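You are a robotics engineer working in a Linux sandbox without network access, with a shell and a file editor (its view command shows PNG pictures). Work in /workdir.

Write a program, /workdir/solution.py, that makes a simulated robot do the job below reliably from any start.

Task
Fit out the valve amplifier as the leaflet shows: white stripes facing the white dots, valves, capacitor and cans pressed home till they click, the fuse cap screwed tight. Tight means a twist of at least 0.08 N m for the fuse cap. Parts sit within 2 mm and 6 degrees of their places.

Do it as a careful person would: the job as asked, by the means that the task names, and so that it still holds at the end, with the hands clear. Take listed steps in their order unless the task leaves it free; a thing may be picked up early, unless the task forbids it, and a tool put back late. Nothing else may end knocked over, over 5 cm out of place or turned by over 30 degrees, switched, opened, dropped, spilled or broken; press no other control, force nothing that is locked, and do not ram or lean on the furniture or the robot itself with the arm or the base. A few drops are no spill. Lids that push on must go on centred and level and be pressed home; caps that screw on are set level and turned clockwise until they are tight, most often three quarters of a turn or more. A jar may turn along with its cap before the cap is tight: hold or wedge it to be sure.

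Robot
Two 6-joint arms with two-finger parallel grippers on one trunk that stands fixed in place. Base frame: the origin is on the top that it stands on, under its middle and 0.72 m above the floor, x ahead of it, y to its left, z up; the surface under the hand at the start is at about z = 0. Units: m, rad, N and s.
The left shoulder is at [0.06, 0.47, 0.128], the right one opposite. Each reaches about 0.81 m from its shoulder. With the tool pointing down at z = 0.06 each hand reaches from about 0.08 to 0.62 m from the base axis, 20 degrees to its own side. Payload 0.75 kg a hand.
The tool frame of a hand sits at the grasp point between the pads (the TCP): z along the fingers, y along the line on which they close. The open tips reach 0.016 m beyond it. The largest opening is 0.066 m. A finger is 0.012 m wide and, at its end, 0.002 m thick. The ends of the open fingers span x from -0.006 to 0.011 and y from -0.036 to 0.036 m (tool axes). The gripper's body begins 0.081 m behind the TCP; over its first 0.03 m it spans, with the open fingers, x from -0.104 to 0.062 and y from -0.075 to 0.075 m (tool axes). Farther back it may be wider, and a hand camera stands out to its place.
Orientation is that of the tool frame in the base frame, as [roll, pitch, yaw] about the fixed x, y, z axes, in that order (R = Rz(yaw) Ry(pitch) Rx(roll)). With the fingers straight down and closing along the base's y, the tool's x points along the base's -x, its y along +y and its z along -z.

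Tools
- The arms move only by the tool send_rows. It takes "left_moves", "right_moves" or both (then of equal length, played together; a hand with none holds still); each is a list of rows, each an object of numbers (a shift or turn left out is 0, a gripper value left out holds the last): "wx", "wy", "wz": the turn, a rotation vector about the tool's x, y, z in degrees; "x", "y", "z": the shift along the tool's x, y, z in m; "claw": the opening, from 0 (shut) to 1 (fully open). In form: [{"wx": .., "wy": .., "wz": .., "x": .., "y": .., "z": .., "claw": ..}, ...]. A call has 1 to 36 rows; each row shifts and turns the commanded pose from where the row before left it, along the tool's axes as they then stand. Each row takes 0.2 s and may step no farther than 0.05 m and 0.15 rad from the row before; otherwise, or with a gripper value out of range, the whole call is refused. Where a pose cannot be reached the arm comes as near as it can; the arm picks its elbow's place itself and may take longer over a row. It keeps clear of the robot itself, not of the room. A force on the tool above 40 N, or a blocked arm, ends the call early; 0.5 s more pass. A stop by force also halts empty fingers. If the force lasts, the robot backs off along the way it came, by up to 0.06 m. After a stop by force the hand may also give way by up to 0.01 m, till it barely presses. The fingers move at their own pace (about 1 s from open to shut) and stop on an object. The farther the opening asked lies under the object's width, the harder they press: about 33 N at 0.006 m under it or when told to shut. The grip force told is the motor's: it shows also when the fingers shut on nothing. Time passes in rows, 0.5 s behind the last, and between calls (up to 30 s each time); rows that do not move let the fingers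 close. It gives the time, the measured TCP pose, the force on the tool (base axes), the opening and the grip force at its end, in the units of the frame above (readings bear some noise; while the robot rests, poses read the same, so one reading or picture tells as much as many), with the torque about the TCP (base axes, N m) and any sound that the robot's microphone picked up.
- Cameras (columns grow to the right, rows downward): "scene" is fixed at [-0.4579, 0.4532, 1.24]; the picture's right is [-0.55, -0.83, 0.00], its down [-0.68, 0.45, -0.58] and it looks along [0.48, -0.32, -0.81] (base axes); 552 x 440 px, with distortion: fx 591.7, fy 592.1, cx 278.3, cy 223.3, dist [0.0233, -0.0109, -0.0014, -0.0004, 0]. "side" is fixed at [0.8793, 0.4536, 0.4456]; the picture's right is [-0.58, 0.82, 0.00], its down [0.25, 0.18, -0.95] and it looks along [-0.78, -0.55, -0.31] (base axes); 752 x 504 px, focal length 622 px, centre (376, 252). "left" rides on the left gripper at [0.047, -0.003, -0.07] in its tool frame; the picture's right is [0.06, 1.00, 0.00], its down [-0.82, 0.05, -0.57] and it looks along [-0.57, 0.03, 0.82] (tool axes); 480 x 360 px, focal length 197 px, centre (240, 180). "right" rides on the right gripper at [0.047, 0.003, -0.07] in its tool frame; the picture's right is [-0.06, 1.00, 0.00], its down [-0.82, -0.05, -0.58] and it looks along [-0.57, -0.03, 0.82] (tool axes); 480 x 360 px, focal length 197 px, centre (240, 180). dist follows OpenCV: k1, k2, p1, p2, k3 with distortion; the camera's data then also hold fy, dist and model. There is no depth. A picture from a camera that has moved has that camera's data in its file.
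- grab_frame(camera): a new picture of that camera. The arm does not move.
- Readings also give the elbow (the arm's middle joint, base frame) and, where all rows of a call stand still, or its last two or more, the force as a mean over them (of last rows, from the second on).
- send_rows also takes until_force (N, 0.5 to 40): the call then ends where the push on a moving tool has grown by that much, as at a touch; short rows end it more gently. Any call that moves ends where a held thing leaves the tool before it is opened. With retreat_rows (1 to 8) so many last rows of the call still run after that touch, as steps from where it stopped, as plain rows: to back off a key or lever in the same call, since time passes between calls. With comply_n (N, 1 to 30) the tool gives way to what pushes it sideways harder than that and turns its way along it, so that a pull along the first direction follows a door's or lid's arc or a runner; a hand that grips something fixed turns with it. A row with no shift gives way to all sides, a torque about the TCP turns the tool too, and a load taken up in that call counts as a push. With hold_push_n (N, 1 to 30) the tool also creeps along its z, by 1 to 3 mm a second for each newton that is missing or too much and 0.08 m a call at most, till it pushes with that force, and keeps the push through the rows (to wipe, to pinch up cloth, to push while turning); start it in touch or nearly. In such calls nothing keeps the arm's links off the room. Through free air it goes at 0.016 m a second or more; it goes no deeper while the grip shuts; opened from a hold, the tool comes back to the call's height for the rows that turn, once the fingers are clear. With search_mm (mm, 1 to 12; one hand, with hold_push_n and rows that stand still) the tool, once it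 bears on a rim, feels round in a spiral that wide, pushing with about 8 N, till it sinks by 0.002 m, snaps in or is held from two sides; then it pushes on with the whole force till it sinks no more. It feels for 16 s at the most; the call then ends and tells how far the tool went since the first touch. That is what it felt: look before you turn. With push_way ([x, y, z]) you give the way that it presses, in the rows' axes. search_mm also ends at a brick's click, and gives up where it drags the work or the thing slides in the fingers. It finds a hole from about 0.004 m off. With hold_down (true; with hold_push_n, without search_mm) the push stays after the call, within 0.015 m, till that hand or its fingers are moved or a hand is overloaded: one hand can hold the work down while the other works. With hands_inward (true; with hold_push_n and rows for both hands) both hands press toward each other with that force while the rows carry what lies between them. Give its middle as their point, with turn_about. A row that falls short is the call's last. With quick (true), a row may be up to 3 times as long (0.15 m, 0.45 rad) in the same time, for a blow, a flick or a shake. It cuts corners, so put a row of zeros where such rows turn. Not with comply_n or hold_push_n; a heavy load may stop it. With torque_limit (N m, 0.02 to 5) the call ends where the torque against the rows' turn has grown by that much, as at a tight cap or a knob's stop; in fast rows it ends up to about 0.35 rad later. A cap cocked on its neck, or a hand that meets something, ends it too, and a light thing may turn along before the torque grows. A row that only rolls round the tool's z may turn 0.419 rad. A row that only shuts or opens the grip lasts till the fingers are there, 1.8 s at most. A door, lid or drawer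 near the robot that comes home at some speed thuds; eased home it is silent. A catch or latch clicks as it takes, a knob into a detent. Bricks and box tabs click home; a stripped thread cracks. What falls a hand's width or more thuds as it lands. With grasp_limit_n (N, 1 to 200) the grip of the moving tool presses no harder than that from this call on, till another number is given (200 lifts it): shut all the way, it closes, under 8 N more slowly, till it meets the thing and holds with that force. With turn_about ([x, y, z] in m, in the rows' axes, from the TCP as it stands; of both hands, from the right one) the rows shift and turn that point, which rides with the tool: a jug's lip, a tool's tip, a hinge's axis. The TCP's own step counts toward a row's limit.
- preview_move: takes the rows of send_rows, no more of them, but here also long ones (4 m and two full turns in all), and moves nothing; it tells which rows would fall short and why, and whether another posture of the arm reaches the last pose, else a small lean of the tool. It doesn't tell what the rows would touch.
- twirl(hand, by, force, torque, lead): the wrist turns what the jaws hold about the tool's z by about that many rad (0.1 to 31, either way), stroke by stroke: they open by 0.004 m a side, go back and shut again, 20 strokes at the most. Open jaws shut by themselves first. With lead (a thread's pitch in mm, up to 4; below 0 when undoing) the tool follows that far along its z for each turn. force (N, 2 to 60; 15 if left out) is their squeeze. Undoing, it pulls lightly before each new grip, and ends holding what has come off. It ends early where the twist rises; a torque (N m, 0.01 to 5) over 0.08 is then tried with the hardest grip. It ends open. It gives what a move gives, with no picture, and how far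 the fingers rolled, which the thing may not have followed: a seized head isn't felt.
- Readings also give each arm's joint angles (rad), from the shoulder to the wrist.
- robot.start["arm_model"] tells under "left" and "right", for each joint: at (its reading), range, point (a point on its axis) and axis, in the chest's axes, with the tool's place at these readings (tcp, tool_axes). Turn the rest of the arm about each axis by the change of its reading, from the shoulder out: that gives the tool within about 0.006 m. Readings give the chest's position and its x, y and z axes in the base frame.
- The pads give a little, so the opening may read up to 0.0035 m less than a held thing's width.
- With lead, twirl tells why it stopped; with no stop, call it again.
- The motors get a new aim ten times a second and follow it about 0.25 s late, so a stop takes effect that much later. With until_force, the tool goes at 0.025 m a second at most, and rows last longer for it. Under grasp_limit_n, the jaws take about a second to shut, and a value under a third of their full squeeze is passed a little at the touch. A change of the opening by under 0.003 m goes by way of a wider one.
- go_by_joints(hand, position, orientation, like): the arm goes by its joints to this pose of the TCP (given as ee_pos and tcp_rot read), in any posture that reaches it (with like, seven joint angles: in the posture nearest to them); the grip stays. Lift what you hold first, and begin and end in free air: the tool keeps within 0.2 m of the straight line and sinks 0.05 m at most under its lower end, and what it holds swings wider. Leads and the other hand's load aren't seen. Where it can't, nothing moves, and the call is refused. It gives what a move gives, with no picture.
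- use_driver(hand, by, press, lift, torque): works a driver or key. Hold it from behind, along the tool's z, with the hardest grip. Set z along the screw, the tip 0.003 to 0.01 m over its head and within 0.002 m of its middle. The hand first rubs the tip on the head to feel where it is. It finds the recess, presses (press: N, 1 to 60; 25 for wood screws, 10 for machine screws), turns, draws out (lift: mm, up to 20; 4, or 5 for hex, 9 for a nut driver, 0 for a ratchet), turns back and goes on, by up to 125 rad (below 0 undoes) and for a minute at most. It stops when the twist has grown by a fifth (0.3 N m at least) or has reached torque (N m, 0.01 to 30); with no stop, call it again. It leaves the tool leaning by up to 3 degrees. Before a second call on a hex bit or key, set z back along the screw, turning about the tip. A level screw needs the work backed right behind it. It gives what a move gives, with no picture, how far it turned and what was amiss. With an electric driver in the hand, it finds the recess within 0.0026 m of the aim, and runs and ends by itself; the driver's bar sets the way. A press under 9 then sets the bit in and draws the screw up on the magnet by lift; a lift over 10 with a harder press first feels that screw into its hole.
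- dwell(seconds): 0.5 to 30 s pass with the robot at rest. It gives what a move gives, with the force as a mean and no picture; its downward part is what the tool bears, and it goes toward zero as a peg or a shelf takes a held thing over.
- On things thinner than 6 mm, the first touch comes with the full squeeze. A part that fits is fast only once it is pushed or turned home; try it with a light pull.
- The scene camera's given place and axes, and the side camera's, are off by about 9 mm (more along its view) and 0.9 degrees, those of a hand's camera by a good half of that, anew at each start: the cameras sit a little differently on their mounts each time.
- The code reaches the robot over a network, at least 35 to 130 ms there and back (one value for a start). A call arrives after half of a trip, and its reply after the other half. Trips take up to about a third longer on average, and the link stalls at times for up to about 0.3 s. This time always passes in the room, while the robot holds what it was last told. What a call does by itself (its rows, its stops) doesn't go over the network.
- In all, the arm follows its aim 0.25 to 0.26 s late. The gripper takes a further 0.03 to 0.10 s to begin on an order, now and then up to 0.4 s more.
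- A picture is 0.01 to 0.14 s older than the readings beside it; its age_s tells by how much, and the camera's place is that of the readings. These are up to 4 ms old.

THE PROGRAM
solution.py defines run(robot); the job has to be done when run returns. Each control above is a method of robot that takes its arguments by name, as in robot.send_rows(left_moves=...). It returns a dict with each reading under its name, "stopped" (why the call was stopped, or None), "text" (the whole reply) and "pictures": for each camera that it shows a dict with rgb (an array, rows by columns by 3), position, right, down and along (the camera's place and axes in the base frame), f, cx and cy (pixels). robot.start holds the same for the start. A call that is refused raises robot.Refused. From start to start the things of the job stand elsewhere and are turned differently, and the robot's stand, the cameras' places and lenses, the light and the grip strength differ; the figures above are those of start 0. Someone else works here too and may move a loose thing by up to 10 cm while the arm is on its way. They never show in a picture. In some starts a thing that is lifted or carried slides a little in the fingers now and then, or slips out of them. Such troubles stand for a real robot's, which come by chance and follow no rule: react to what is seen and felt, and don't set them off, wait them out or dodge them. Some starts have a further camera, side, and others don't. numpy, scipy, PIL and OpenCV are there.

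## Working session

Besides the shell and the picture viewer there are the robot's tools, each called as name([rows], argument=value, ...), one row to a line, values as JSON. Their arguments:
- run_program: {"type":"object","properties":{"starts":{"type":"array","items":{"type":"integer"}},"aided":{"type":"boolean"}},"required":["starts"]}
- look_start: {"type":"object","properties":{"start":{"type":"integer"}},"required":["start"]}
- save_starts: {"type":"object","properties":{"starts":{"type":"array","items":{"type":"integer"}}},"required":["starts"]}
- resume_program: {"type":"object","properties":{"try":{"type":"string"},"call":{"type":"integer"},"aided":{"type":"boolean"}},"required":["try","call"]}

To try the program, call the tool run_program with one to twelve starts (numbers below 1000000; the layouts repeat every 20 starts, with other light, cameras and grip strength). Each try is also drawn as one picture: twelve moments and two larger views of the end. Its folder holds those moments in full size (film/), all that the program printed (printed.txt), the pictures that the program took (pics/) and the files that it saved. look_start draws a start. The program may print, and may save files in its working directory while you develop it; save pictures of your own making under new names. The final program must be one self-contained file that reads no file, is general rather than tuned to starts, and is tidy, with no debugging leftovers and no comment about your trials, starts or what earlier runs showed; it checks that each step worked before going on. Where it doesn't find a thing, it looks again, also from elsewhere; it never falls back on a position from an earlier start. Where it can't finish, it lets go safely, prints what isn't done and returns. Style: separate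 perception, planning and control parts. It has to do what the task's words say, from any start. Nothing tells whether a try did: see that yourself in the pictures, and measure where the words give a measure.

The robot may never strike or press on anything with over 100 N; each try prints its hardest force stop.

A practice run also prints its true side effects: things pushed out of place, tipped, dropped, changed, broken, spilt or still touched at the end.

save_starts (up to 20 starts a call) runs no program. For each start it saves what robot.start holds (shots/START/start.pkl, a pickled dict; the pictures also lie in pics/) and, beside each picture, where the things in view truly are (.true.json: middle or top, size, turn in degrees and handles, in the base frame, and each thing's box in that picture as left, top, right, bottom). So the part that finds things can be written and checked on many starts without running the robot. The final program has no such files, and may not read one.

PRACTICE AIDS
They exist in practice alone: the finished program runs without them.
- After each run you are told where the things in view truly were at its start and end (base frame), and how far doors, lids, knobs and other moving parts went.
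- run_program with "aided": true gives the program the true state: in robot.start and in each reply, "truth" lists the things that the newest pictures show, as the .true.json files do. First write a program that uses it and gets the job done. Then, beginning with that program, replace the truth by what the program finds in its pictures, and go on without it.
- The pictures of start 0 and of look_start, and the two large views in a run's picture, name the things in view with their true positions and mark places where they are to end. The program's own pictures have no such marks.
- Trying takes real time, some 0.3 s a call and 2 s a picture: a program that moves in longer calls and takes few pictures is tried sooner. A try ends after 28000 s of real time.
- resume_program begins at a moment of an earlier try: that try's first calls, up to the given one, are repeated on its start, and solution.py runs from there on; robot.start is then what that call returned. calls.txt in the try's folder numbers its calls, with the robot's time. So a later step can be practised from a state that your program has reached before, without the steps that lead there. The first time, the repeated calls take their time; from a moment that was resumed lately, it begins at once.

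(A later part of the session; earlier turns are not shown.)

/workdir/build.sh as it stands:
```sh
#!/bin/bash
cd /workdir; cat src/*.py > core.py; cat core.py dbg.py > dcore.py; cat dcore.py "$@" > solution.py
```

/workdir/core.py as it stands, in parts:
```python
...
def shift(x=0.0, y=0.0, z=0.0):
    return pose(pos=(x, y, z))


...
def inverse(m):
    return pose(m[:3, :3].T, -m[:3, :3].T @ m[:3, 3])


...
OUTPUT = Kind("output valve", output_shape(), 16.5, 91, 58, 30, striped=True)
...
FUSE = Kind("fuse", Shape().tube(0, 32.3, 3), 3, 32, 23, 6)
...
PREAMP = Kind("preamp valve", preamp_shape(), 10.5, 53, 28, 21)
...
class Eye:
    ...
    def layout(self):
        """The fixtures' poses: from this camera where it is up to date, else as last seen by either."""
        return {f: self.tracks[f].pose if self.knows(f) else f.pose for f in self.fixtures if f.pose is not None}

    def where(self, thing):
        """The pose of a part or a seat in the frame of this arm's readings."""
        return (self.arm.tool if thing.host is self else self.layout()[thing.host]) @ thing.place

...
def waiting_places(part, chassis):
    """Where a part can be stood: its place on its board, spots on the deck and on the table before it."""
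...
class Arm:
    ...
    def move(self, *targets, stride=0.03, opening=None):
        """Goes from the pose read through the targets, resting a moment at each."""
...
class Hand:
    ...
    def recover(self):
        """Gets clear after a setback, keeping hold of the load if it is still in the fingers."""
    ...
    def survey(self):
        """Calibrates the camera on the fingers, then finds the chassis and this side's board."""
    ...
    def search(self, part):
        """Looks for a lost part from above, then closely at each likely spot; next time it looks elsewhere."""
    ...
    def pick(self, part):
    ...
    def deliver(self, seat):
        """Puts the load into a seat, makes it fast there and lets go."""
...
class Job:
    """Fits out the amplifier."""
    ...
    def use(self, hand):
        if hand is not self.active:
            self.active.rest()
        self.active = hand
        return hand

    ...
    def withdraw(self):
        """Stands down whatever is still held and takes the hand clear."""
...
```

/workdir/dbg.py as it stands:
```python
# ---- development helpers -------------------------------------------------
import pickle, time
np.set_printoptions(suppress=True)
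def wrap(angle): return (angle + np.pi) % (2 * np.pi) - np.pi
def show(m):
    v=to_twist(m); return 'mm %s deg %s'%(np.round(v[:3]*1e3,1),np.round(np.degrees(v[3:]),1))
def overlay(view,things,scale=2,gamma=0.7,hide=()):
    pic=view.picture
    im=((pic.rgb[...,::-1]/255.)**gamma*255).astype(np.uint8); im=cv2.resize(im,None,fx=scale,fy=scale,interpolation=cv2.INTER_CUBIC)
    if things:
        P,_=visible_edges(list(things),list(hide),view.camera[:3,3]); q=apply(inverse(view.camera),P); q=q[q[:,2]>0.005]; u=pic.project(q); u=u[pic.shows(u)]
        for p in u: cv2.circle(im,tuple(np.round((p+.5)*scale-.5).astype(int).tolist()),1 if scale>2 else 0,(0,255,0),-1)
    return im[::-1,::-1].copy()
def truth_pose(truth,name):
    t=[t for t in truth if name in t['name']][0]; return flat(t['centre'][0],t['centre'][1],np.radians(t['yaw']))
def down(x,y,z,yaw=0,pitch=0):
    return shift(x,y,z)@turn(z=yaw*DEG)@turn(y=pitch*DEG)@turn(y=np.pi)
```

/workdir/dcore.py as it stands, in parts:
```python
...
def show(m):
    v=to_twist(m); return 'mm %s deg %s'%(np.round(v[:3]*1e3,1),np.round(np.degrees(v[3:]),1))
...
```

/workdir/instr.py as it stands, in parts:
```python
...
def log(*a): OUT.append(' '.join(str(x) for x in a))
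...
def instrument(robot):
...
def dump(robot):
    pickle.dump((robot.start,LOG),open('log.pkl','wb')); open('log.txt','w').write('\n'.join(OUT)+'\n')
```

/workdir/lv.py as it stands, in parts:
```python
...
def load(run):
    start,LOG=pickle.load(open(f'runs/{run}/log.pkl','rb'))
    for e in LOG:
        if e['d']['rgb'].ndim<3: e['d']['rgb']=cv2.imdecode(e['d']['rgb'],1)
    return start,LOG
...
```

View /workdir/v/b.png

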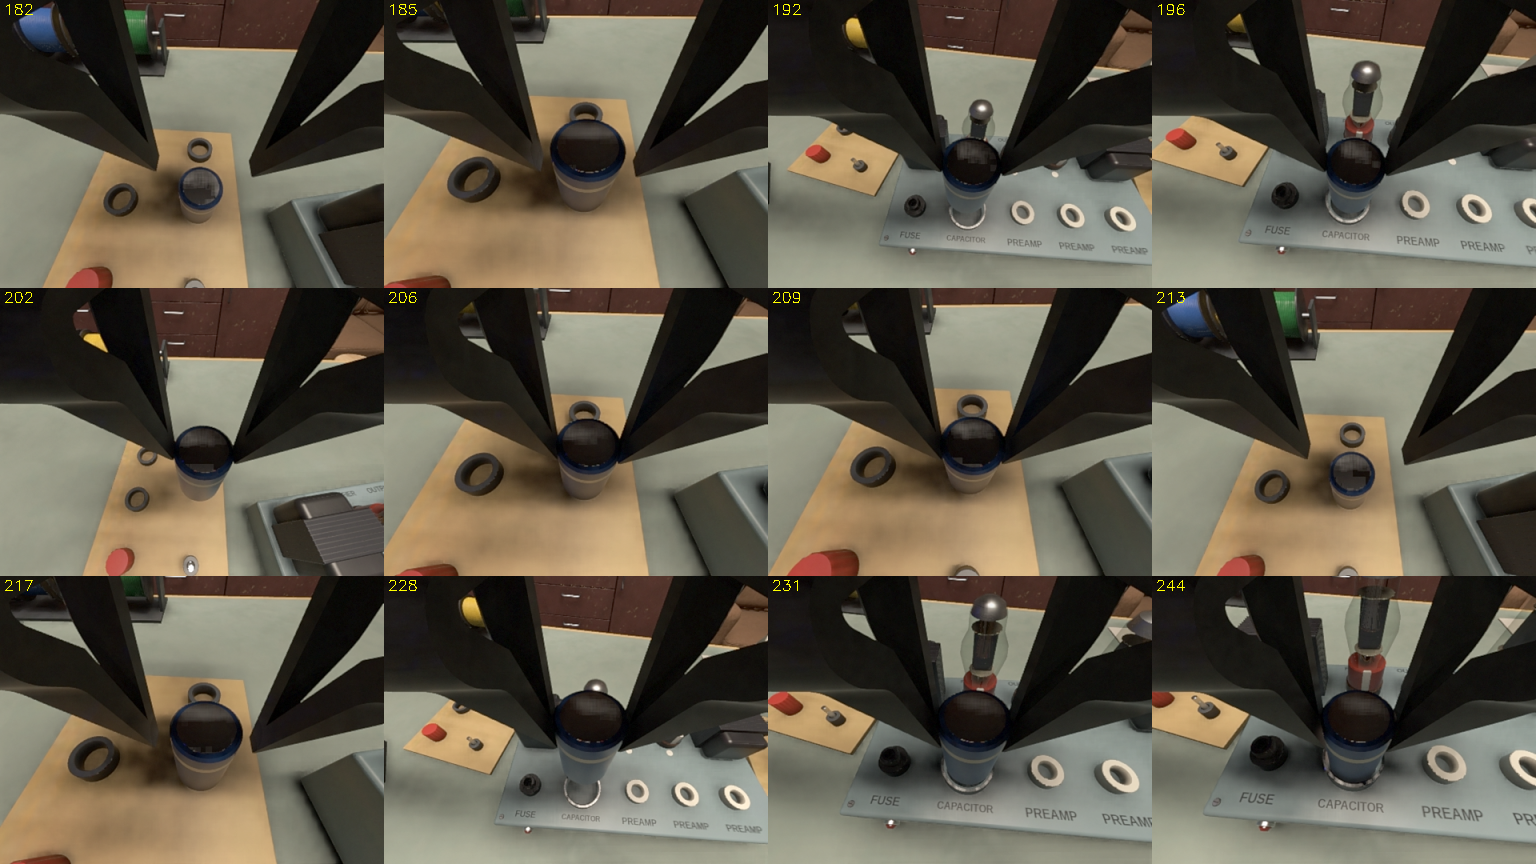

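View /workdir/v/a.png

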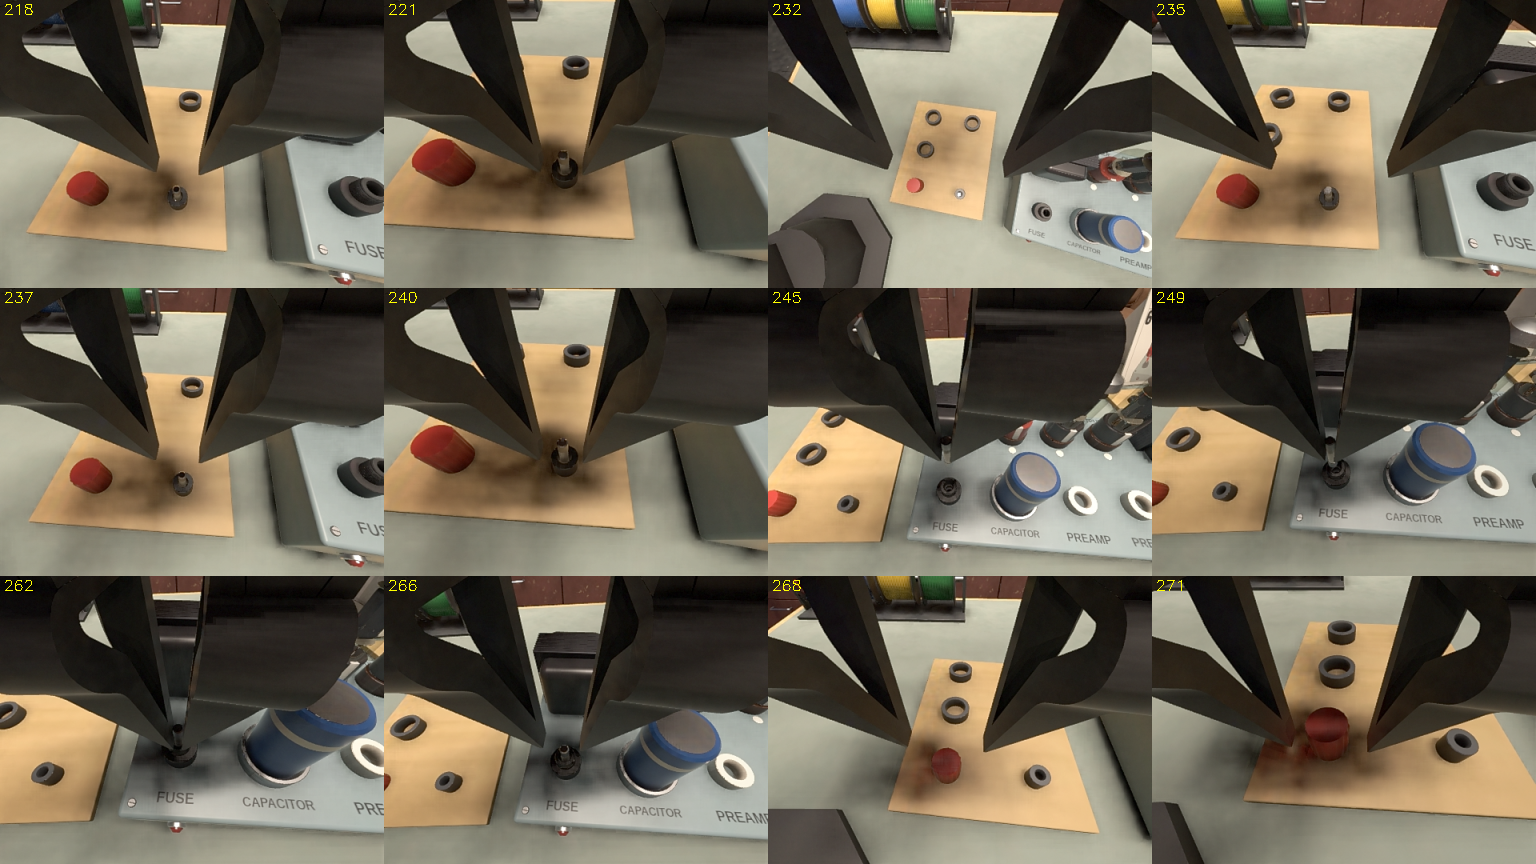

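run_program(starts=[172233,694454,327675,850896,513117,946338,289559,761780,408001,135222,677443,904664])

```text
start 172233: the program ran to its end; ended at 728 s after 461 calls; force stops 0; side effects: none; picture: runs/025_start172233/film.png
truly, at the start (base frame, m): amplifier chassis middle [0.19, 0.007, 0.058], turned -84.0 degrees; ceramic fuse middle [0.175, 0.25, 0.025], turned -90.0 degrees; rectifier valve middle [0.311, 0.33, 0.059], turned -50.0 degrees; output valve middle [0.311, 0.25, 0.056], turned -145.0 degrees; output valve middle [0.243, 0.33, 0.056], turned -65.0 degrees; smoothing capacitor middle [0.243, 0.25, 0.038], turned -90.0 degrees; fuse cap middle [0.175, 0.331, 0.022], turned -90.0 degrees; preamp valve middle [0.196, -0.239, 0.037], turned -96.0 degrees; preamp valve middle [0.261, -0.245, 0.037], turned -96.0 degrees; preamp valve middle [0.327, -0.252, 0.037], turned -96.0 degrees; screening can middle [0.189, -0.307, 0.041], turned -96.0 degrees; screening can middle [0.255, -0.313, 0.041], turned -96.0 degrees; screening can middle [0.32, -0.32, 0.041], turned -96.0 degrees; small valve board middle [0.258, -0.279, 0.009], turned -96.0 degrees; large valve board middle [0.243, 0.29, 0.012], turned -90.0 degrees; amplifier leaflet middle [0.501, -0.46, 0.133], turned -86.0 degrees
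truly, at the end (base frame, m): amplifier chassis middle [0.19, 0.007, 0.058], turned -84.0 degrees; ceramic fuse middle [0.139, 0.128, 0.072], turned -84.0 degrees; rectifier valve middle [0.224, 0.067, 0.106], turned -84.0 degrees; output valve middle [0.23, 0.011, 0.103], turned -84.0 degrees; output valve middle [0.236, -0.045, 0.103], turned -84.0 degrees; smoothing capacitor middle [0.146, 0.066, 0.085], turned -84.0 degrees; fuse cap middle [0.139, 0.128, 0.08], turned -98.0 degrees; preamp valve middle [0.152, 0.003, 0.086], turned -84.0 degrees; preamp valve middle [0.158, -0.053, 0.086], turned -101.0 degrees; preamp valve middle [0.164, -0.109, 0.086], turned -84.0 degrees; screening can middle [0.152, 0.003, 0.088], turned -84.0 degrees; screening can middle [0.158, -0.053, 0.088], turned -75.0 degrees; screening can middle [0.164, -0.109, 0.088], turned -78.0 degrees; large valve board middle [0.242, 0.293, 0.012], turned -90.0 degrees; small valve board middle [0.256, -0.282, 0.009], turned -95.0 degrees; amplifier leaflet middle [0.501, -0.46, 0.133], turned -86.0 degrees
Setback: the fuse cap isn't where it was.
The amplifier is fitted out.

start 694454: the program ran to its end; ended at 765 s after 485 calls; force stops 0; side effects: none; picture: runs/025_start694454/film.png
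truly, at the start (base frame, m): amplifier chassis middle [0.234, -0.012, 0.058], turned -87.0 degrees; ceramic fuse middle [0.176, 0.25, 0.025], turned -97.0 degrees; rectifier valve middle [0.32, 0.313, 0.059], turned -57.0 degrees; output valve middle [0.311, 0.234, 0.056], turned -152.0 degrees; output valve middle [0.253, 0.321, 0.056], turned -72.0 degrees; smoothing capacitor middle [0.243, 0.242, 0.038], turned -97.0 degrees; fuse cap middle [0.185, 0.329, 0.022], turned -97.0 degrees; preamp valve middle [0.199, -0.237, 0.037], turned -90.0 degrees; preamp valve middle [0.265, -0.237, 0.037], turned -90.0 degrees; preamp valve middle [0.331, -0.237, 0.037], turned -90.0 degrees; screening can middle [0.199, -0.305, 0.041], turned -90.0 degrees; screening can middle [0.265, -0.305, 0.041], turned -90.0 degrees; screening can middle [0.331, -0.305, 0.041], turned -90.0 degrees; large valve board middle [0.248, 0.282, 0.012], turned -97.0 degrees; small valve board middle [0.265, -0.271, 0.009], turned -90.0 degrees; amplifier leaflet middle [0.501, -0.425, 0.133], turned -87.0 degrees
truly, at the end (base frame, m): amplifier chassis middle [0.234, -0.012, 0.058], turned -87.0 degrees; ceramic fuse middle [0.19, 0.112, 0.072], turned -87.0 degrees; rectifier valve middle [0.272, 0.046, 0.106], turned -88.0 degrees; output valve middle [0.274, -0.01, 0.103], turned -88.0 degrees; output valve middle [0.277, -0.066, 0.103], turned -87.0 degrees; smoothing capacitor middle [0.194, 0.05, 0.085], turned -87.0 degrees; fuse cap middle [0.19, 0.112, 0.08], turned -86.0 degrees; preamp valve middle [0.196, -0.014, 0.086], turned -87.0 degrees; preamp valve middle [0.199, -0.07, 0.086], turned -87.0 degrees; preamp valve middle [0.202, -0.126, 0.086], turned -87.0 degrees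; screening can middle [0.196, -0.014, 0.088], turned -88.0 degrees; screening can middle [0.199, -0.07, 0.088], turned -87.0 degrees; screening can middle [0.202, -0.126, 0.088], turned -87.0 degrees; large valve board middle [0.246, 0.284, 0.012], turned -97.0 degrees; small valve board middle [0.264, -0.273, 0.009], turned -88.0 degrees; amplifier leaflet middle [0.501, -0.425, 0.133], turned -87.0 degrees
The amplifier is fitted out.

start 327675: the program ran to its end; ended at 877 s after 556 calls; force stops 0; side effects: none; picture: runs/025_start327675/film.png
truly, at the start (base frame, m): amplifier chassis middle [0.227, -0.082, 0.058], turned -89.0 degrees; ceramic fuse middle [0.187, 0.15, 0.025], turned -90.0 degrees; rectifier valve middle [0.323, 0.229, 0.059], turned -50.0 degrees; output valve middle [0.323, 0.149, 0.056], turned -145.0 degrees; output valve middle [0.255, 0.229, 0.056], turned -65.0 degrees; smoothing capacitor middle [0.255, 0.149, 0.038], turned -90.0 degrees; fuse cap middle [0.187, 0.23, 0.022], turned -90.0 degrees; preamp valve middle [0.212, -0.331, 0.037], turned -109.0 degrees; preamp valve middle [0.275, -0.352, 0.037], turned -109.0 degrees; preamp valve middle [0.337, -0.373, 0.037], turned -109.0 degrees; screening can middle [0.191, -0.396, 0.041], turned -109.0 degrees; screening can middle [0.253, -0.417, 0.041], turned -109.0 degrees; screening can middle [0.316, -0.438, 0.041], turned -109.0 degrees; small valve board middle [0.264, -0.384, 0.009], turned -109.0 degrees; large valve board middle [0.255, 0.189, 0.012], turned -90.0 degrees; amplifier leaflet middle [0.53, -0.445, 0.133], turned -92.0 degrees
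truly, at the end (base frame, m): amplifier chassis middle [0.227, -0.082, 0.058], turned -89.0 degrees; rectifier valve middle [0.266, -0.025, 0.106], turned -90.0 degrees; output valve middle [0.267, -0.081, 0.103], turned -90.0 degrees; output valve middle [0.268, -0.137, 0.103], turned -90.0 degrees; smoothing capacitor middle [0.188, -0.019, 0.085], turned -89.0 degrees; fuse cap middle [0.187, 0.044, 0.08], turned -86.0 degrees; preamp valve middle [0.189, -0.082, 0.086], turned -89.0 degrees; preamp valve middle [0.19, -0.138, 0.086], turned -89.0 degrees; preamp valve middle [0.19, -0.194, 0.086], turned -89.0 degrees; screening can middle [0.189, -0.082, 0.088], turned -89.0 degrees; screening can middle [0.19, -0.138, 0.088], turned -89.0 degrees; screening can middle [0.19, -0.194, 0.088], turned -89.0 degrees; small valve board middle [0.26, -0.386, 0.009], turned -108.0 degrees; large valve board middle [0.255, 0.19, 0.012], turned -90.0 degrees; amplifier leaflet middle [0.53, -0.445, 0.133], turned -92.0 degrees
Setback: the can isn't where it was.
The amplifier is fitted out.

start 850896: the program ran to its end; ended at 717 s after 465 calls; force stops 0; side effects: none; picture: runs/025_start850896/film.png
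truly, at the start (base frame, m): amplifier chassis middle [0.219, 0.008, 0.058], turned -99.0 degrees; ceramic fuse middle [0.193, 0.25, 0.025], turned -87.0 degrees; rectifier valve middle [0.324, 0.338, 0.059], turned -47.0 degrees; output valve middle [0.329, 0.258, 0.056], turned -142.0 degrees; output valve middle [0.256, 0.334, 0.056], turned -62.0 degrees; smoothing capacitor middle [0.261, 0.254, 0.038], turned -87.0 degrees; fuse cap middle [0.188, 0.329, 0.022], turned -87.0 degrees; preamp valve middle [0.207, -0.243, 0.037], turned -101.0 degrees; preamp valve middle [0.271, -0.256, 0.037], turned -101.0 degrees; preamp valve middle [0.336, -0.269, 0.037], turned -101.0 degrees; screening can middle [0.193, -0.31, 0.041], turned -101.0 degrees; screening can middle [0.258, -0.323, 0.041], turned -101.0 degrees; screening can middle [0.323, -0.336, 0.041], turned -101.0 degrees; large valve board middle [0.258, 0.294, 0.012], turned -87.0 degrees; small valve board middle [0.265, -0.29, 0.009], turned -101.0 degrees; amplifier leaflet middle [0.499, -0.389, 0.133], turned -90.0 degrees
truly, at the end (base frame, m): amplifier chassis middle [0.219, 0.008, 0.058], turned -99.0 degrees; ceramic fuse middle [0.203, 0.138, 0.072], turned -99.0 degrees; rectifier valve middle [0.268, 0.056, 0.106], turned -99.0 degrees; output valve middle [0.259, 0.001, 0.103], turned -99.0 degrees; output valve middle [0.25, -0.054, 0.103], turned -100.0 degrees; smoothing capacitor middle [0.192, 0.077, 0.085], turned -95.0 degrees; fuse cap middle [0.202, 0.138, 0.08], turned -97.0 degrees; preamp valve middle [0.182, 0.014, 0.086], turned -99.0 degrees; preamp valve middle [0.173, -0.041, 0.086], turned -99.0 degrees; preamp valve middle [0.163, -0.097, 0.086], turned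 -99.0 degrees; screening can middle [0.182, 0.014, 0.088], turned -100.0 degrees; screening can middle [0.173, -0.041, 0.088], turned -99.0 degrees; screening can middle [0.163, -0.097, 0.088], turned -99.0 degrees; large valve board middle [0.257, 0.295, 0.012], turned -87.0 degrees; small valve board middle [0.262, -0.294, 0.009], turned -100.0 degrees; amplifier leaflet middle [0.499, -0.389, 0.133], turned -90.0 degrees
The amplifier is fitted out.

start 513117: the program ran to its end; ended at 746 s after 485 calls; force stops 0; side effects: none; picture: runs/025_start513117/film.png
truly, at the start (base frame, m): amplifier chassis middle [0.17, 0.004, 0.058], turned -80.0 degrees; ceramic fuse middle [0.192, 0.24, 0.025], turned -90.0 degrees; rectifier valve middle [0.328, 0.32, 0.059], turned -50.0 degrees; output valve middle [0.328, 0.24, 0.056], turned -145.0 degrees; output valve middle [0.26, 0.32, 0.056], turned -65.0 degrees; smoothing capacitor middle [0.26, 0.24, 0.038], turned -90.0 degrees; fuse cap middle [0.192, 0.32, 0.022], turned -90.0 degrees; preamp valve middle [0.202, -0.241, 0.037], turned -88.0 degrees; preamp valve middle [0.267, -0.238, 0.037], turned -88.0 degrees; preamp valve middle [0.333, -0.236, 0.037], turned -88.0 degrees; screening can middle [0.204, -0.309, 0.041], turned -88.0 degrees; screening can middle [0.27, -0.306, 0.041], turned -88.0 degrees; screening can middle [0.336, -0.304, 0.041], turned -88.0 degrees; large valve board middle [0.26, 0.28, 0.012], turned -90.0 degrees; small valve board middle [0.269, -0.272, 0.009], turned -88.0 degrees; amplifier leaflet middle [0.499, -0.424, 0.133], turned -89.0 degrees
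truly, at the end (base frame, m): amplifier chassis middle [0.17, 0.004, 0.058], turned -80.0 degrees; ceramic fuse middle [0.112, 0.122, 0.072], turned -80.0 degrees; rectifier valve middle [0.2, 0.066, 0.106], turned -81.0 degrees; output valve middle [0.21, 0.011, 0.103], turned -80.0 degrees; output valve middle [0.219, -0.044, 0.103], turned -80.0 degrees; smoothing capacitor middle [0.122, 0.06, 0.085], turned -80.0 degrees; fuse cap middle [0.112, 0.122, 0.08], turned -79.0 degrees; preamp valve middle [0.133, -0.002, 0.086], turned -80.0 degrees; preamp valve middle [0.142, -0.057, 0.086], turned -80.0 degrees; preamp valve middle [0.152, -0.113, 0.086], turned -80.0 degrees; screening can middle [0.133, -0.002, 0.088], turned -81.0 degrees; screening can middle [0.142, -0.057, 0.088], turned -80.0 degrees; screening can middle [0.152, -0.113, 0.088], turned -80.0 degrees; small valve board middle [0.268, -0.273, 0.009], turned -88.0 degrees; large valve board middle [0.258, 0.283, 0.012], turned -90.0 degrees; amplifier leaflet middle [0.499, -0.424, 0.133], turned -89.0 degrees
The amplifier is fitted out.

start 946338: the program ran to its end; ended at 716 s after 470 calls; force stops 0; side effects: none; picture: runs/025_start946338/film.png
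truly, at the start (base frame, m): amplifier chassis middle [0.242, 0.005, 0.058], turned -98.0 degrees; ceramic fuse middle [0.192, 0.24, 0.025], turned -90.0 degrees; rectifier valve middle [0.328, 0.32, 0.059], turned -50.0 degrees; output valve middle [0.328, 0.24, 0.056], turned -145.0 degrees; output valve middle [0.26, 0.32, 0.056], turned -65.0 degrees; smoothing capacitor middle [0.26, 0.24, 0.038], turned -90.0 degrees; fuse cap middle [0.192, 0.32, 0.022], turned -90.0 degrees; preamp valve middle [0.194, -0.236, 0.037], turned -90.0 degrees; preamp valve middle [0.26, -0.236, 0.037], turned -90.0 degrees; preamp valve middle [0.326, -0.236, 0.037], turned -90.0 degrees; screening can middle [0.194, -0.304, 0.041], turned -90.0 degrees; screening can middle [0.26, -0.304, 0.041], turned -90.0 degrees; screening can middle [0.326, -0.304, 0.041], turned -90.0 degrees; small valve board middle [0.26, -0.27, 0.009], turned -90.0 degrees; large valve board middle [0.26, 0.28, 0.012], turned -90.0 degrees; amplifier leaflet middle [0.509, -0.394, 0.133], turned -96.0 degrees
truly, at the end (base frame, m): amplifier chassis middle [0.242, 0.005, 0.058], turned -98.0 degrees; rectifier valve middle [0.289, 0.055, 0.106], turned -98.0 degrees; output valve middle [0.282, -0.001, 0.103], turned -98.0 degrees; output valve middle [0.274, -0.056, 0.103], turned -99.0 degrees; smoothing capacitor middle [0.214, 0.074, 0.086], turned -99.0 degrees; fuse cap middle [0.222, 0.135, 0.08], turned -97.0 degrees; preamp valve middle [0.204, 0.01, 0.086], turned -98.0 degrees; preamp valve middle [0.196, -0.045, 0.086], turned -98.0 degrees; screening can middle [0.204, 0.01, 0.088], turned -98.0 degrees; screening can middle [0.196, -0.045, 0.088], turned -98.0 degrees; screening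 can middle [0.188, -0.1, 0.088], turned -98.0 degrees; large valve board middle [0.259, 0.282, 0.012], turned -91.0 degrees; small valve board middle [0.259, -0.271, 0.009], turned -89.0 degrees; amplifier leaflet middle [0.509, -0.394, 0.133], turned -96.0 degrees
The amplifier is fitted out.

start 289559: the program ran to its end; ended at 708 s after 476 calls; force stops 0; side effects: none; picture: runs/025_start289559/film.png
truly, at the start (base frame, m): amplifier chassis middle [0.21, 0.0, 0.058], turned -105.0 degrees; rectifier valve middle [0.324, 0.319, 0.059], turned -51.0 degrees; output valve middle [0.324, 0.239, 0.056], turned -146.0 degrees; output valve middle [0.256, 0.32, 0.056], turned -66.0 degrees; smoothing capacitor middle [0.256, 0.24, 0.038], turned -91.0 degrees; fuse cap middle [0.188, 0.321, 0.022], turned -91.0 degrees; preamp valve middle [0.194, -0.236, 0.037], turned -90.0 degrees; preamp valve middle [0.26, -0.236, 0.037], turned -90.0 degrees; preamp valve middle [0.326, -0.236, 0.037], turned -90.0 degrees; screening can middle [0.194, -0.304, 0.041], turned -90.0 degrees; screening can middle [0.26, -0.304, 0.041], turned -90.0 degrees; screening can middle [0.326, -0.304, 0.041], turned -90.0 degrees; large valve board middle [0.256, 0.28, 0.012], turned -91.0 degrees; small valve board middle [0.26, -0.27, 0.009], turned -90.0 degrees; amplifier leaflet middle [0.503, -0.401, 0.133], turned -95.0 degrees; cover thumb nut middle [0.515, -0.128, -0.116], turned -90.0 degrees
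truly, at the end (base frame, m): amplifier chassis middle [0.21, 0.0, 0.058], turned -105.0 degrees; rectifier valve middle [0.263, 0.043, 0.106], turned -105.0 degrees; output valve middle [0.248, -0.011, 0.103], turned -105.0 degrees; output valve middle [0.233, -0.065, 0.103], turned -105.0 degrees; smoothing capacitor middle [0.191, 0.071, 0.086], turned -106.0 degrees; fuse cap middle [0.207, 0.131, 0.08], turned -103.0 degrees; preamp valve middle [0.173, 0.01, 0.086], turned -105.0 degrees; preamp valve middle [0.158, -0.044, 0.086], turned -105.0 degrees; preamp valve middle [0.143, -0.098, 0.086], turned -105.0 degrees; screening can middle [0.173, 0.01, 0.088], turned -106.0 degrees; screening can middle [0.158, -0.044, 0.088], turned -105.0 degrees; screening can middle [0.143, -0.098, 0.088], turned -105.0 degrees; small valve board middle [0.257, -0.275, 0.009], turned -89.0 degrees; large valve board middle [0.253, 0.283, 0.012], turned -90.0 degrees; amplifier leaflet middle [0.503, -0.401, 0.133], turned -95.0 degrees; drum knob middle [0.479, -0.4, -0.167], turned -100.0 degrees
The amplifier is fitted out.

start 761780: the program ran to its end; ended at 718 s after 468 calls; force stops 0; side effects: none; picture: runs/025_start761780/film.png
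truly, at the start (base frame, m): amplifier chassis middle [0.189, -0.002, 0.058], turned -98.0 degrees; ceramic fuse middle [0.142, 0.24, 0.025], turned -90.0 degrees; rectifier valve middle [0.278, 0.32, 0.059], turned -50.0 degrees; output valve middle [0.278, 0.24, 0.056], turned -145.0 degrees; output valve middle [0.21, 0.32, 0.056], turned -65.0 degrees; smoothing capacitor middle [0.21, 0.24, 0.038], turned -90.0 degrees; fuse cap middle [0.142, 0.32, 0.022], turned -90.0 degrees; preamp valve middle [0.147, -0.245, 0.037], turned -87.0 degrees; preamp valve middle [0.212, -0.241, 0.037], turned -87.0 degrees; preamp valve middle [0.278, -0.238, 0.037], turned -87.0 degrees; screening can middle [0.15, -0.313, 0.041], turned -87.0 degrees; screening can middle [0.216, -0.309, 0.041], turned -87.0 degrees; screening can middle [0.282, -0.306, 0.041], turned -87.0 degrees; large valve board middle [0.21, 0.28, 0.012], turned -90.0 degrees; small valve board middle [0.214, -0.275, 0.009], turned -87.0 degrees; amplifier leaflet middle [0.453, -0.352, 0.133], turned -86.0 degrees
truly, at the end (base frame, m): amplifier chassis middle [0.189, -0.002, 0.058], turned -98.0 degrees; rectifier valve middle [0.236, 0.048, 0.106], turned -98.0 degrees; output valve middle [0.228, -0.008, 0.103], turned -98.0 degrees; output valve middle [0.22, -0.063, 0.103], turned -98.0 degrees; smoothing capacitor middle [0.161, 0.067, 0.086], turned -106.0 degrees; fuse cap middle [0.169, 0.128, 0.08], turned -96.0 degrees; preamp valve middle [0.151, 0.004, 0.086], turned -111.0 degrees; preamp valve middle [0.143, -0.052, 0.086], turned -98.0 degrees; preamp valve middle [0.135, -0.107, 0.086], turned -98.0 degrees; screening can middle [0.151, 0.004, 0.088], turned -98.0 degrees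; screening can middle [0.143, -0.052, 0.088], turned -98.0 degrees; screening can middle [0.135, -0.107, 0.088], turned -98.0 degrees; large valve board middle [0.209, 0.282, 0.012], turned -90.0 degrees; small valve board middle [0.214, -0.276, 0.009], turned -86.0 degrees; amplifier leaflet middle [0.453, -0.352, 0.133], turned -86.0 degrees
The amplifier is fitted out.

start 408001: the program ran to its end; ended at 735 s after 463 calls; force stops 0; side effects: none; picture: runs/025_start408001/film.png
truly, at the start (base frame, m): amplifier chassis middle [0.193, 0.006, 0.058], turned -81.0 degrees; ceramic fuse middle [0.186, 0.253, 0.025], turned -93.0 degrees; rectifier valve middle [0.325, 0.326, 0.059], turned -53.0 degrees; output valve middle [0.321, 0.246, 0.056], turned -148.0 degrees; output valve middle [0.258, 0.33, 0.056], turned -68.0 degrees; smoothing capacitor middle [0.254, 0.25, 0.038], turned -93.0 degrees; fuse cap middle [0.19, 0.333, 0.022], turned -93.0 degrees; preamp valve middle [0.196, -0.24, 0.037], turned -93.0 degrees; preamp valve middle [0.262, -0.244, 0.037], turned -93.0 degrees; preamp valve middle [0.328, -0.247, 0.037], turned -93.0 degrees; screening can middle [0.192, -0.308, 0.041], turned -93.0 degrees; screening can middle [0.258, -0.312, 0.041], turned -93.0 degrees; screening can middle [0.324, -0.315, 0.041], turned -93.0 degrees; small valve board middle [0.26, -0.278, 0.009], turned -93.0 degrees; large valve board middle [0.256, 0.29, 0.012], turned -93.0 degrees; amplifier leaflet middle [0.499, -0.418, 0.133], turned -85.0 degrees
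truly, at the end (base frame, m): amplifier chassis middle [0.193, 0.006, 0.058], turned -81.0 degrees; ceramic fuse middle [0.136, 0.125, 0.072], turned -81.0 degrees; rectifier valve middle [0.224, 0.068, 0.106], turned -81.0 degrees; output valve middle [0.233, 0.012, 0.103], turned -81.0 degrees; output valve middle [0.241, -0.043, 0.103], turned -81.0 degrees; smoothing capacitor middle [0.146, 0.063, 0.085], turned -81.0 degrees; fuse cap middle [0.137, 0.125, 0.08], turned -76.0 degrees; preamp valve middle [0.156, 0.0, 0.086], turned -81.0 degrees; preamp valve middle [0.164, -0.055, 0.086], turned -81.0 degrees; preamp valve middle [0.173, -0.11, 0.086], turned -81.0 degrees; screening can middle [0.156, 0.0, 0.088], turned -81.0 degrees; screening can middle [0.164, -0.055, 0.088], turned -81.0 degrees; screening can middle [0.173, -0.11, 0.088], turned -81.0 degrees; small valve board middle [0.259, -0.279, 0.009], turned -93.0 degrees; large valve board middle [0.255, 0.291, 0.012], turned -93.0 degrees; amplifier leaflet middle [0.499, -0.418, 0.133], turned -85.0 degrees
The amplifier is fitted out.

start 135222: the program ran to its end; ended at 789 s after 523 calls; force stops 0; side effects: none; picture: runs/025_start135222/film.png
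truly, at the start (base frame, m): amplifier chassis middle [0.242, -0.094, 0.058], turned -96.0 degrees; ceramic fuse middle [0.183, 0.137, 0.025], turned -90.0 degrees; rectifier valve middle [0.32, 0.216, 0.059], turned -50.0 degrees; output valve middle [0.319, 0.136, 0.056], turned -145.0 degrees; output valve middle [0.252, 0.216, 0.056], turned -65.0 degrees; smoothing capacitor middle [0.251, 0.136, 0.038], turned -90.0 degrees; fuse cap middle [0.184, 0.217, 0.022], turned -90.0 degrees; preamp valve middle [0.196, -0.343, 0.037], turned -86.0 degrees; preamp valve middle [0.261, -0.338, 0.037], turned -86.0 degrees; preamp valve middle [0.327, -0.333, 0.037], turned -86.0 degrees; screening can middle [0.201, -0.411, 0.041], turned -86.0 degrees; screening can middle [0.266, -0.406, 0.041], turned -86.0 degrees; screening can middle [0.332, -0.401, 0.041], turned -86.0 degrees; large valve board middle [0.251, 0.176, 0.012], turned -90.0 degrees; small valve board middle [0.264, -0.372, 0.009], turned -86.0 degrees; amplifier leaflet middle [0.509, -0.442, 0.133], turned -85.0 degrees
truly, at the end (base frame, m): amplifier chassis middle [0.242, -0.094, 0.058], turned -96.0 degrees; rectifier valve middle [0.288, -0.042, 0.106], turned -96.0 degrees; output valve middle [0.281, -0.098, 0.103], turned -96.0 degrees; output valve middle [0.275, -0.154, 0.103], turned -96.0 degrees; smoothing capacitor middle [0.211, -0.026, 0.085], turned -96.0 degrees; fuse cap middle [0.218, 0.036, 0.08], turned -92.0 degrees; preamp valve middle [0.204, -0.089, 0.086], turned -96.0 degrees; preamp valve middle [0.198, -0.145, 0.086], turned -96.0 degrees; preamp valve middle [0.192, -0.201, 0.086], turned -96.0 degrees; screening can middle [0.204, -0.089, 0.088], turned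 -96.0 degrees; screening can middle [0.198, -0.145, 0.088], turned -96.0 degrees; screening can middle [0.192, -0.201, 0.088], turned -96.0 degrees; small valve board middle [0.263, -0.372, 0.009], turned -85.0 degrees; large valve board middle [0.247, 0.182, 0.012], turned -90.0 degrees; amplifier leaflet middle [0.509, -0.442, 0.133], turned -85.0 degrees
The amplifier is fitted out.

start 677443: the program ran to its end; ended at 734 s after 466 calls; force stops 0; side effects: none; picture: runs/025_start677443/film.png
truly, at the start (base frame, m): amplifier chassis middle [0.172, -0.006, 0.058], turned -81.0 degrees; ceramic fuse middle [0.177, 0.256, 0.025], turned -94.0 degrees; rectifier valve middle [0.319, 0.325, 0.059], turned -54.0 degrees; output valve middle [0.313, 0.245, 0.056], turned -149.0 degrees; output valve middle [0.251, 0.33, 0.056], turned -69.0 degrees; smoothing capacitor middle [0.245, 0.25, 0.038], turned -94.0 degrees; fuse cap middle [0.183, 0.335, 0.022], turned -94.0 degrees; preamp valve middle [0.194, -0.236, 0.037], turned -90.0 degrees; preamp valve middle [0.26, -0.236, 0.037], turned -90.0 degrees; preamp valve middle [0.326, -0.236, 0.037], turned -90.0 degrees; screening can middle [0.194, -0.304, 0.041], turned -90.0 degrees; screening can middle [0.26, -0.304, 0.041], turned -90.0 degrees; screening can middle [0.326, -0.304, 0.041], turned -90.0 degrees; small valve board middle [0.26, -0.27, 0.009], turned -90.0 degrees; large valve board middle [0.248, 0.29, 0.012], turned -94.0 degrees; amplifier leaflet middle [0.504, -0.467, 0.133], turned -94.0 degrees
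truly, at the end (base frame, m): amplifier chassis middle [0.172, -0.006, 0.058], turned -81.0 degrees; ceramic fuse middle [0.115, 0.113, 0.072], turned -81.0 degrees; rectifier valve middle [0.203, 0.056, 0.106], turned -81.0 degrees; output valve middle [0.212, 0.0, 0.103], turned -82.0 degrees; output valve middle [0.22, -0.055, 0.103], turned -81.0 degrees; smoothing capacitor middle [0.125, 0.051, 0.085], turned -81.0 degrees; fuse cap middle [0.115, 0.113, 0.08], turned -79.0 degrees; preamp valve middle [0.135, -0.012, 0.086], turned -81.0 degrees; preamp valve middle [0.143, -0.067, 0.086], turned -81.0 degrees; preamp valve middle [0.152, -0.122, 0.086], turned -80.0 degrees; screening can middle [0.135, -0.012, 0.088], turned -81.0 degrees; screening can middle [0.143, -0.067, 0.088], turned -81.0 degrees; screening can middle [0.152, -0.122, 0.088], turned -80.0 degrees; large valve board middle [0.245, 0.293, 0.012], turned -94.0 degrees; small valve board middle [0.259, -0.272, 0.009], turned -89.0 degrees; amplifier leaflet middle [0.504, -0.467, 0.133], turned -94.0 degrees
The amplifier is fitted out.

start 904664: the program ran to its end; ended at 896 s after 546 calls; force stops 0; side effects: none; picture: runs/025_start904664/film.png
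truly, at the start (base frame, m): amplifier chassis middle [0.241, -0.053, 0.058], turned -101.0 degrees; ceramic fuse middle [0.246, 0.207, 0.025], turned -95.0 degrees; rectifier valve middle [0.388, 0.274, 0.059], turned -55.0 degrees; output valve middle [0.381, 0.194, 0.056], turned -150.0 degrees; output valve middle [0.321, 0.28, 0.056], turned -70.0 degrees; smoothing capacitor middle [0.313, 0.201, 0.038], turned -95.0 degrees; fuse cap middle [0.253, 0.286, 0.022], turned -95.0 degrees; preamp valve middle [0.252, -0.284, 0.037], turned -91.0 degrees; preamp valve middle [0.318, -0.285, 0.037], turned -91.0 degrees; preamp valve middle [0.384, -0.286, 0.037], turned -91.0 degrees; screening can middle [0.251, -0.352, 0.041], turned -91.0 degrees; screening can middle [0.317, -0.353, 0.041], turned -91.0 degrees; screening can middle [0.383, -0.354, 0.041], turned -91.0 degrees; large valve board middle [0.317, 0.24, 0.012], turned -95.0 degrees; small valve board middle [0.318, -0.319, 0.009], turned -91.0 degrees; amplifier leaflet middle [0.569, -0.421, 0.133], turned -95.0 degrees
truly, at the end (base frame, m): amplifier chassis middle [0.241, -0.053, 0.058], turned -101.0 degrees; ceramic fuse middle [0.228, 0.078, 0.072], turned -102.0 degrees; rectifier valve middle [0.291, -0.006, 0.106], turned -101.0 degrees; output valve middle [0.28, -0.061, 0.103], turned -101.0 degrees; output valve middle [0.269, -0.116, 0.103], turned -101.0 degrees; smoothing capacitor middle [0.217, 0.016, 0.086], turned -102.0 degrees; fuse cap middle [0.228, 0.078, 0.08], turned -99.0 degrees; preamp valve middle [0.203, -0.046, 0.086], turned -84.0 degrees; preamp valve middle [0.182, -0.156, 0.086], turned -89.0 degrees; screening can middle [0.203, -0.046, 0.088], turned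 -101.0 degrees; screening can middle [0.193, -0.101, 0.088], turned -101.0 degrees; screening can middle [0.182, -0.156, 0.088], turned -101.0 degrees; small valve board middle [0.316, -0.32, 0.009], turned -90.0 degrees; large valve board middle [0.316, 0.241, 0.012], turned -95.0 degrees; amplifier leaflet middle [0.569, -0.421, 0.133], turned -95.0 degrees
Setback: stopped in row 8 (right hand): the held thing left the tool; the commanded pose is now the measured one.
The amplifier is fitted out.
```

```bash
cd /workdir; grep -v "step \[" runs/025_start904664/log.txt | grep -B12 -A45 "TROUBLE" | grep -v "deg \[.0\. .0\. .0\.\]" | cut -c1-220 | head -70; python3 sm.py $(ls runs | grep ^025) | cut -c1-170 | grep -v stands | head -80
```

```text
      rectifier held 0.72/100 mm [-0.4 -1.   1. ] deg [-0.6  0.3  0. ]
      stripe 0.1 (0.58)
      foot end t115 mm [2.5 0.2 0.8] deg [-0.4 -0.5 -0.1]
== t115 left let_go rectifier
== t124 right pick rectifier
  [15] t128 chassis 0.70/713 mm [-7.2  1.2  0.9] deg [0.1 2.1 0.7]
      stripe -0.0 (0.48)
  [16] t132 chassis 0.75/556 mm [-0.4 -0.2  0. ] deg [-0.2  0.1  0.4]
== t141 right carry rectifier
   ! t143 right stopped in row 8 (right hand): the held thing left the tool heard: None F [-0.4, 4.1, 2.6] Tz -0.01 w 0.1 p [0.1706, 0.0168, 0.1676]
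TROUBLE t143 stopped in row 8 (right hand): the held thing left the tool; the commanded pose is now the measured one
== t143 right recover None
== t150 left search rectifier
  [17] t154 chassis 0.84/801 mm [-1.9 -1.4 -1. ] deg [-0.4  0.3  0.3]
      rectifier stands 0.63/90 mm [ 0.9 -0.9 -0. ] deg [0. 0. 0.]
      rectifier stands 0.47/102 mm [ 1.1 -2.8  0. ] deg [0. 0. 0.]
      rectifier stands 0.36/102 mm [ 1.6 -1.6 -0. ] deg [0. 0. 0.]
  [18] t164 chassis 0.76/699 mm [0.8 1.2 1.2] deg [ 0.3 -0.2 -0.4]
== t169 right pick rectifier
  [19] t174 chassis 0.73/685 mm [-0.2 -0.6  0.2] deg [ 0.   0.1 -0.5]
      stripe 0.6 (0.51)
  [20] t178 chassis 0.73/560 mm [-0.1  0.6 -0.1] deg [ 0.  -0.2  0.5]
== t184 right carry rectifier
  [21] t186 chassis 0.77/567 mm [2.5 0.8 0.8] deg [ 0.3 -0.3 -0.7]
      rectifier held 0.74/101 mm [ 0.1 -0.2 -0.1] deg [-0.4 -0.   0. ]
      stripe 0.2 (0.43)
== t189 right insert rectifier
  [22] t190 chassis 0.82/397 mm [0.8 0.  0.7] deg [-0.1 -0.1  0.1]
      rectifier held 0.81/101 mm [-0.  -0.1  0.1] deg [-0.1  0.   0. ]
      stripe 0.1 (0.47)
      foot >feed t190 mm [-1.2  0.5 19.1] deg [ 0.1 -0.   0.1]
   ! t198 right  heard: snap F [5.0, 11.6, 5.8] Tz -0.05 w 37.5 p [0.2909, -0.0026, 0.13]
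      foot feed> t198 mm [-0.3  0.2 -0.3] deg [ 0.2  0.3 -0. ]
  [23] t198 chassis 0.81/366 mm [ 0.   0.2 -0. ] deg [-0.  -0.   0.2]
      rectifier held 0.76/101 mm [ 0.2 -0.1 -0. ] deg [-0.1 -0.2  0. ]
      stripe -0.3 (0.52)
##### 025_start135222
##### 025_start172233
== t299 left pick fuse cap
TROUBLE t304 the fuse cap isn't where it was
== t307 left search fuse cap
== t536 right pick preamp valve
##### 025_start289559
== t276 left carry fuse
      fuse held 0.85/21 mm [-0.2  2.8  1. ] deg [ 5.3 -0.1 -0. ]
##### 025_start327675
== t129 right pick rectifier
  [15] t132 chassis 0.61/706 mm [-6.8 -8.2 -3.3] deg [-1.8  4.   1.8]
== t744 right pick can
  [86] t748 small board 0.75/392 mm [12.7  6.9 -2. ] deg [ 2.1 -3.5 -0.4]
== t758 right carry middle can
  [88] t763 chassis 0.62/639 mm [-11.4  -0.    3.3] deg [-0.8  3.3 -0.1]
== t798 right pick can
TROUBLE t802 the can isn't where it was
== t806 right search can
== t835 right carry right can
  [97] t839 chassis 0.63/474 mm [-11.5   0.2   7.7] deg [-0.9  3.6 -0.3]
##### 025_start408001
##### 025_start513117
== t289 left insert fuse
      fuse held 0.72/9 mm [-0.3 -1.5 -1.7] deg [-4.7 -0.   0. ]
##### 025_start677443
== t192 right pick output valve
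  [25] t196 chassis 0.79/977 mm [ 10.7 -11.3  -3.7] deg [-3.4 -3.3 -0.2]
== t282 left carry fuse
      fuse held 0.71/16 mm [ 0.1  3.8 -0.4] deg [ 4.5 -0.1 -0. ]
== t695 right carry right can
  [84] t698 chassis 0.72/848 mm [  4.2 -15.9  -6.7] deg [-3.5 -1.6  1.2]
##### 025_start694454
== t304 left insert fuse
      fuse held 0.68/8 mm [ 0.1 -6.7 -5.8] deg [0.1 0.  0. ]
##### 025_start761780
== t170 left carry waiting output valve
      stripe 6.0 (0.32)
##### 025_start850896
== t272 left pick fuse
##### 025_start904664
== t141 right carry rectifier
   ! t143 right stopped in row 8 (right hand): the held thing left the tool heard: None F [-0.4, 4.1, 2.6] Tz -0.01 w 0.1 p [0.1706, 0.0168, 0.1676]
TROUBLE t143 stopped in row 8 (right hand): the held thing left the tool; the commanded pose is now the measured one
== t150 left search rectifier
##### 025_start946338
== t88 left carry rectifier
  [12] t92 chassis 0.81/618 mm [-16.9  10.2  -6.2] deg [1.6 3.5 1.5]
== t169 left carry waiting output valve
  [23] t173 chassis 0.68/381 mm [-19.4  11.    6.7] deg [1.9 3.3 0.6]
```

```bash
cd /workdir; python3 - <<'E'
from lv import *
start,LOG=load('025_start904664')
for k in 15,16,17,18,19,20:
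    e=LOG[k]; print(k,e['h'],np.round(e['tool'][:3,3],4), np.round(e['part'][:3,3],4) if 'part' in e else None, show(inverse(e['track'])@e['part']) if 'part' in e else '')
E
grep -n "grab_frame" runs/025_start904664/calls.txt | sed -n 15,19p; sed -n 84,100p runs/025_start904664/calls.txt | tr '\n' ';'; echo; sed -n 219,232p runs/023_start451728/calls.txt | tr '\n' ';'; python3 lv.py 025_start904664 15 16 17 18 19 20 -s 0.9 -n
```

```text
15 right [0.1379 0.016  0.1441] [ 0.1361  0.0203 -0.0013] mm [ -47.4 -114.7    0. ] deg [-0.   0.  -0.1]
16 right [0.1388 0.0225 0.0786] [ 0.1357  0.0198 -0.0009] mm [ -47.3 -114.6    0. ] deg [-0.   0.  -0.1]
17 left [0.2085 0.0133 0.2269] [0.2183 0.0739 0.0542] mm [-119.1  -49.1   56. ] deg [ 0. -0. -0.]
18 left [0.136  0.0125 0.1435] [ 0.1404  0.0159 -0.0013] mm [ -46.  -114.3    0. ] deg [-0. -0. -0.]
19 right [0.1069 0.0223 0.1451] [ 0.1357  0.0195 -0.0007] mm [ -46.2 -114.2    0. ] deg [-0. -0. -0.]
20 right [0.1381 0.0189 0.0735] [ 0.1358  0.0189 -0.001 ] mm [ -46.2 -114.2    0. ] deg [-0.   0.   0.6]
53:53 115.5 s grab_frame
58:58 127.7 s grab_frame
61:61 131.6 s grab_frame
75:75 153.6 s grab_frame
77:77 163.8 s grab_frame
84 181.3 s send_rows;85 182.1 s send_rows;86 183.8 s send_rows;87 186.0 s send_rows;88 186.1 s grab_frame;89 189.2 s send_rows;90 190.2 s send_rows;91 190.3 s grab_frame;92 192.4 s send_rows;93 193.4 s send_rows;94 194.5 s send_rows;95 195.5 s send_rows;96 196.5 s send_rows;97 197.6 s send_rows;98 197.7 s grab_frame;99 199.9 s send_rows;100 202.2 s send_rows;
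219 373.7 s send_rows;220 374.7 s send_rows;221 375.7 s send_rows;222 376.7 s send_rows;223 377.7 s send_rows;224 378.8 s send_rows;225 379.8 s send_rows;226 380.8 s send_rows;227 383.0 s send_rows;228 383.1 s grab_frame;229 386.4 s send_rows;230 388.2 s send_rows;231 388.3 s grab_frame;232 394.2 s send_rows;
```

View /workdir/v/a.png

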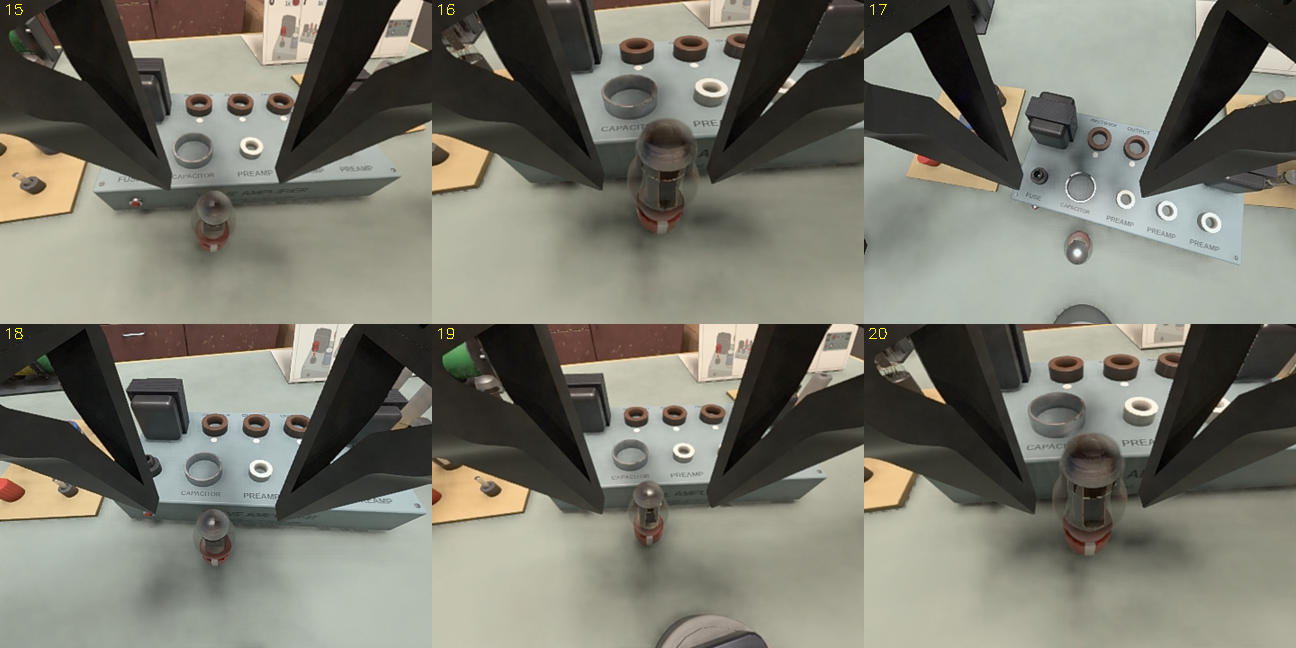

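```bash
cd /workdir; cat > st4.py <<'E'
def run(robot):
    instrument(robot)
    try:
        job=Job(robot)
        for h in job.hands: job.use(h).survey()
        right,left=job.hands
        order=[(right,p) for p in job.parts if p.kind is PREAMP]*2+[(left,p) for p in job.parts if p.kind in(FUSE,OUTPUT)]*2
        for hand,p in order:
            job.use(hand)
            for attempt in range(3):
                try:
                    if p.lost: hand.search(p)
                    if not hand.load:
                        hand.pick(p); log('   lifted',show(inverse(hand.eye.layout()[p.board]@p.home)@hand.eye.where(p)))
                        hand.arm.move(shift(z=0.07)@hand.arm.tool); log('   lifted',show(inverse(hand.eye.layout()[p.board]@p.home)@hand.eye.where(p)))
                    hand.deliver(waiting_places(p,job.chassis)[0]); break
                except Trouble as t:
                    print(p.kind.name,t); hand.recover()
        job.withdraw()
    finally:
        robot.grab_frame(camera='scene'); dump(robot)
E
./build.sh instr.py st4.py
```

```text
(no output)
```

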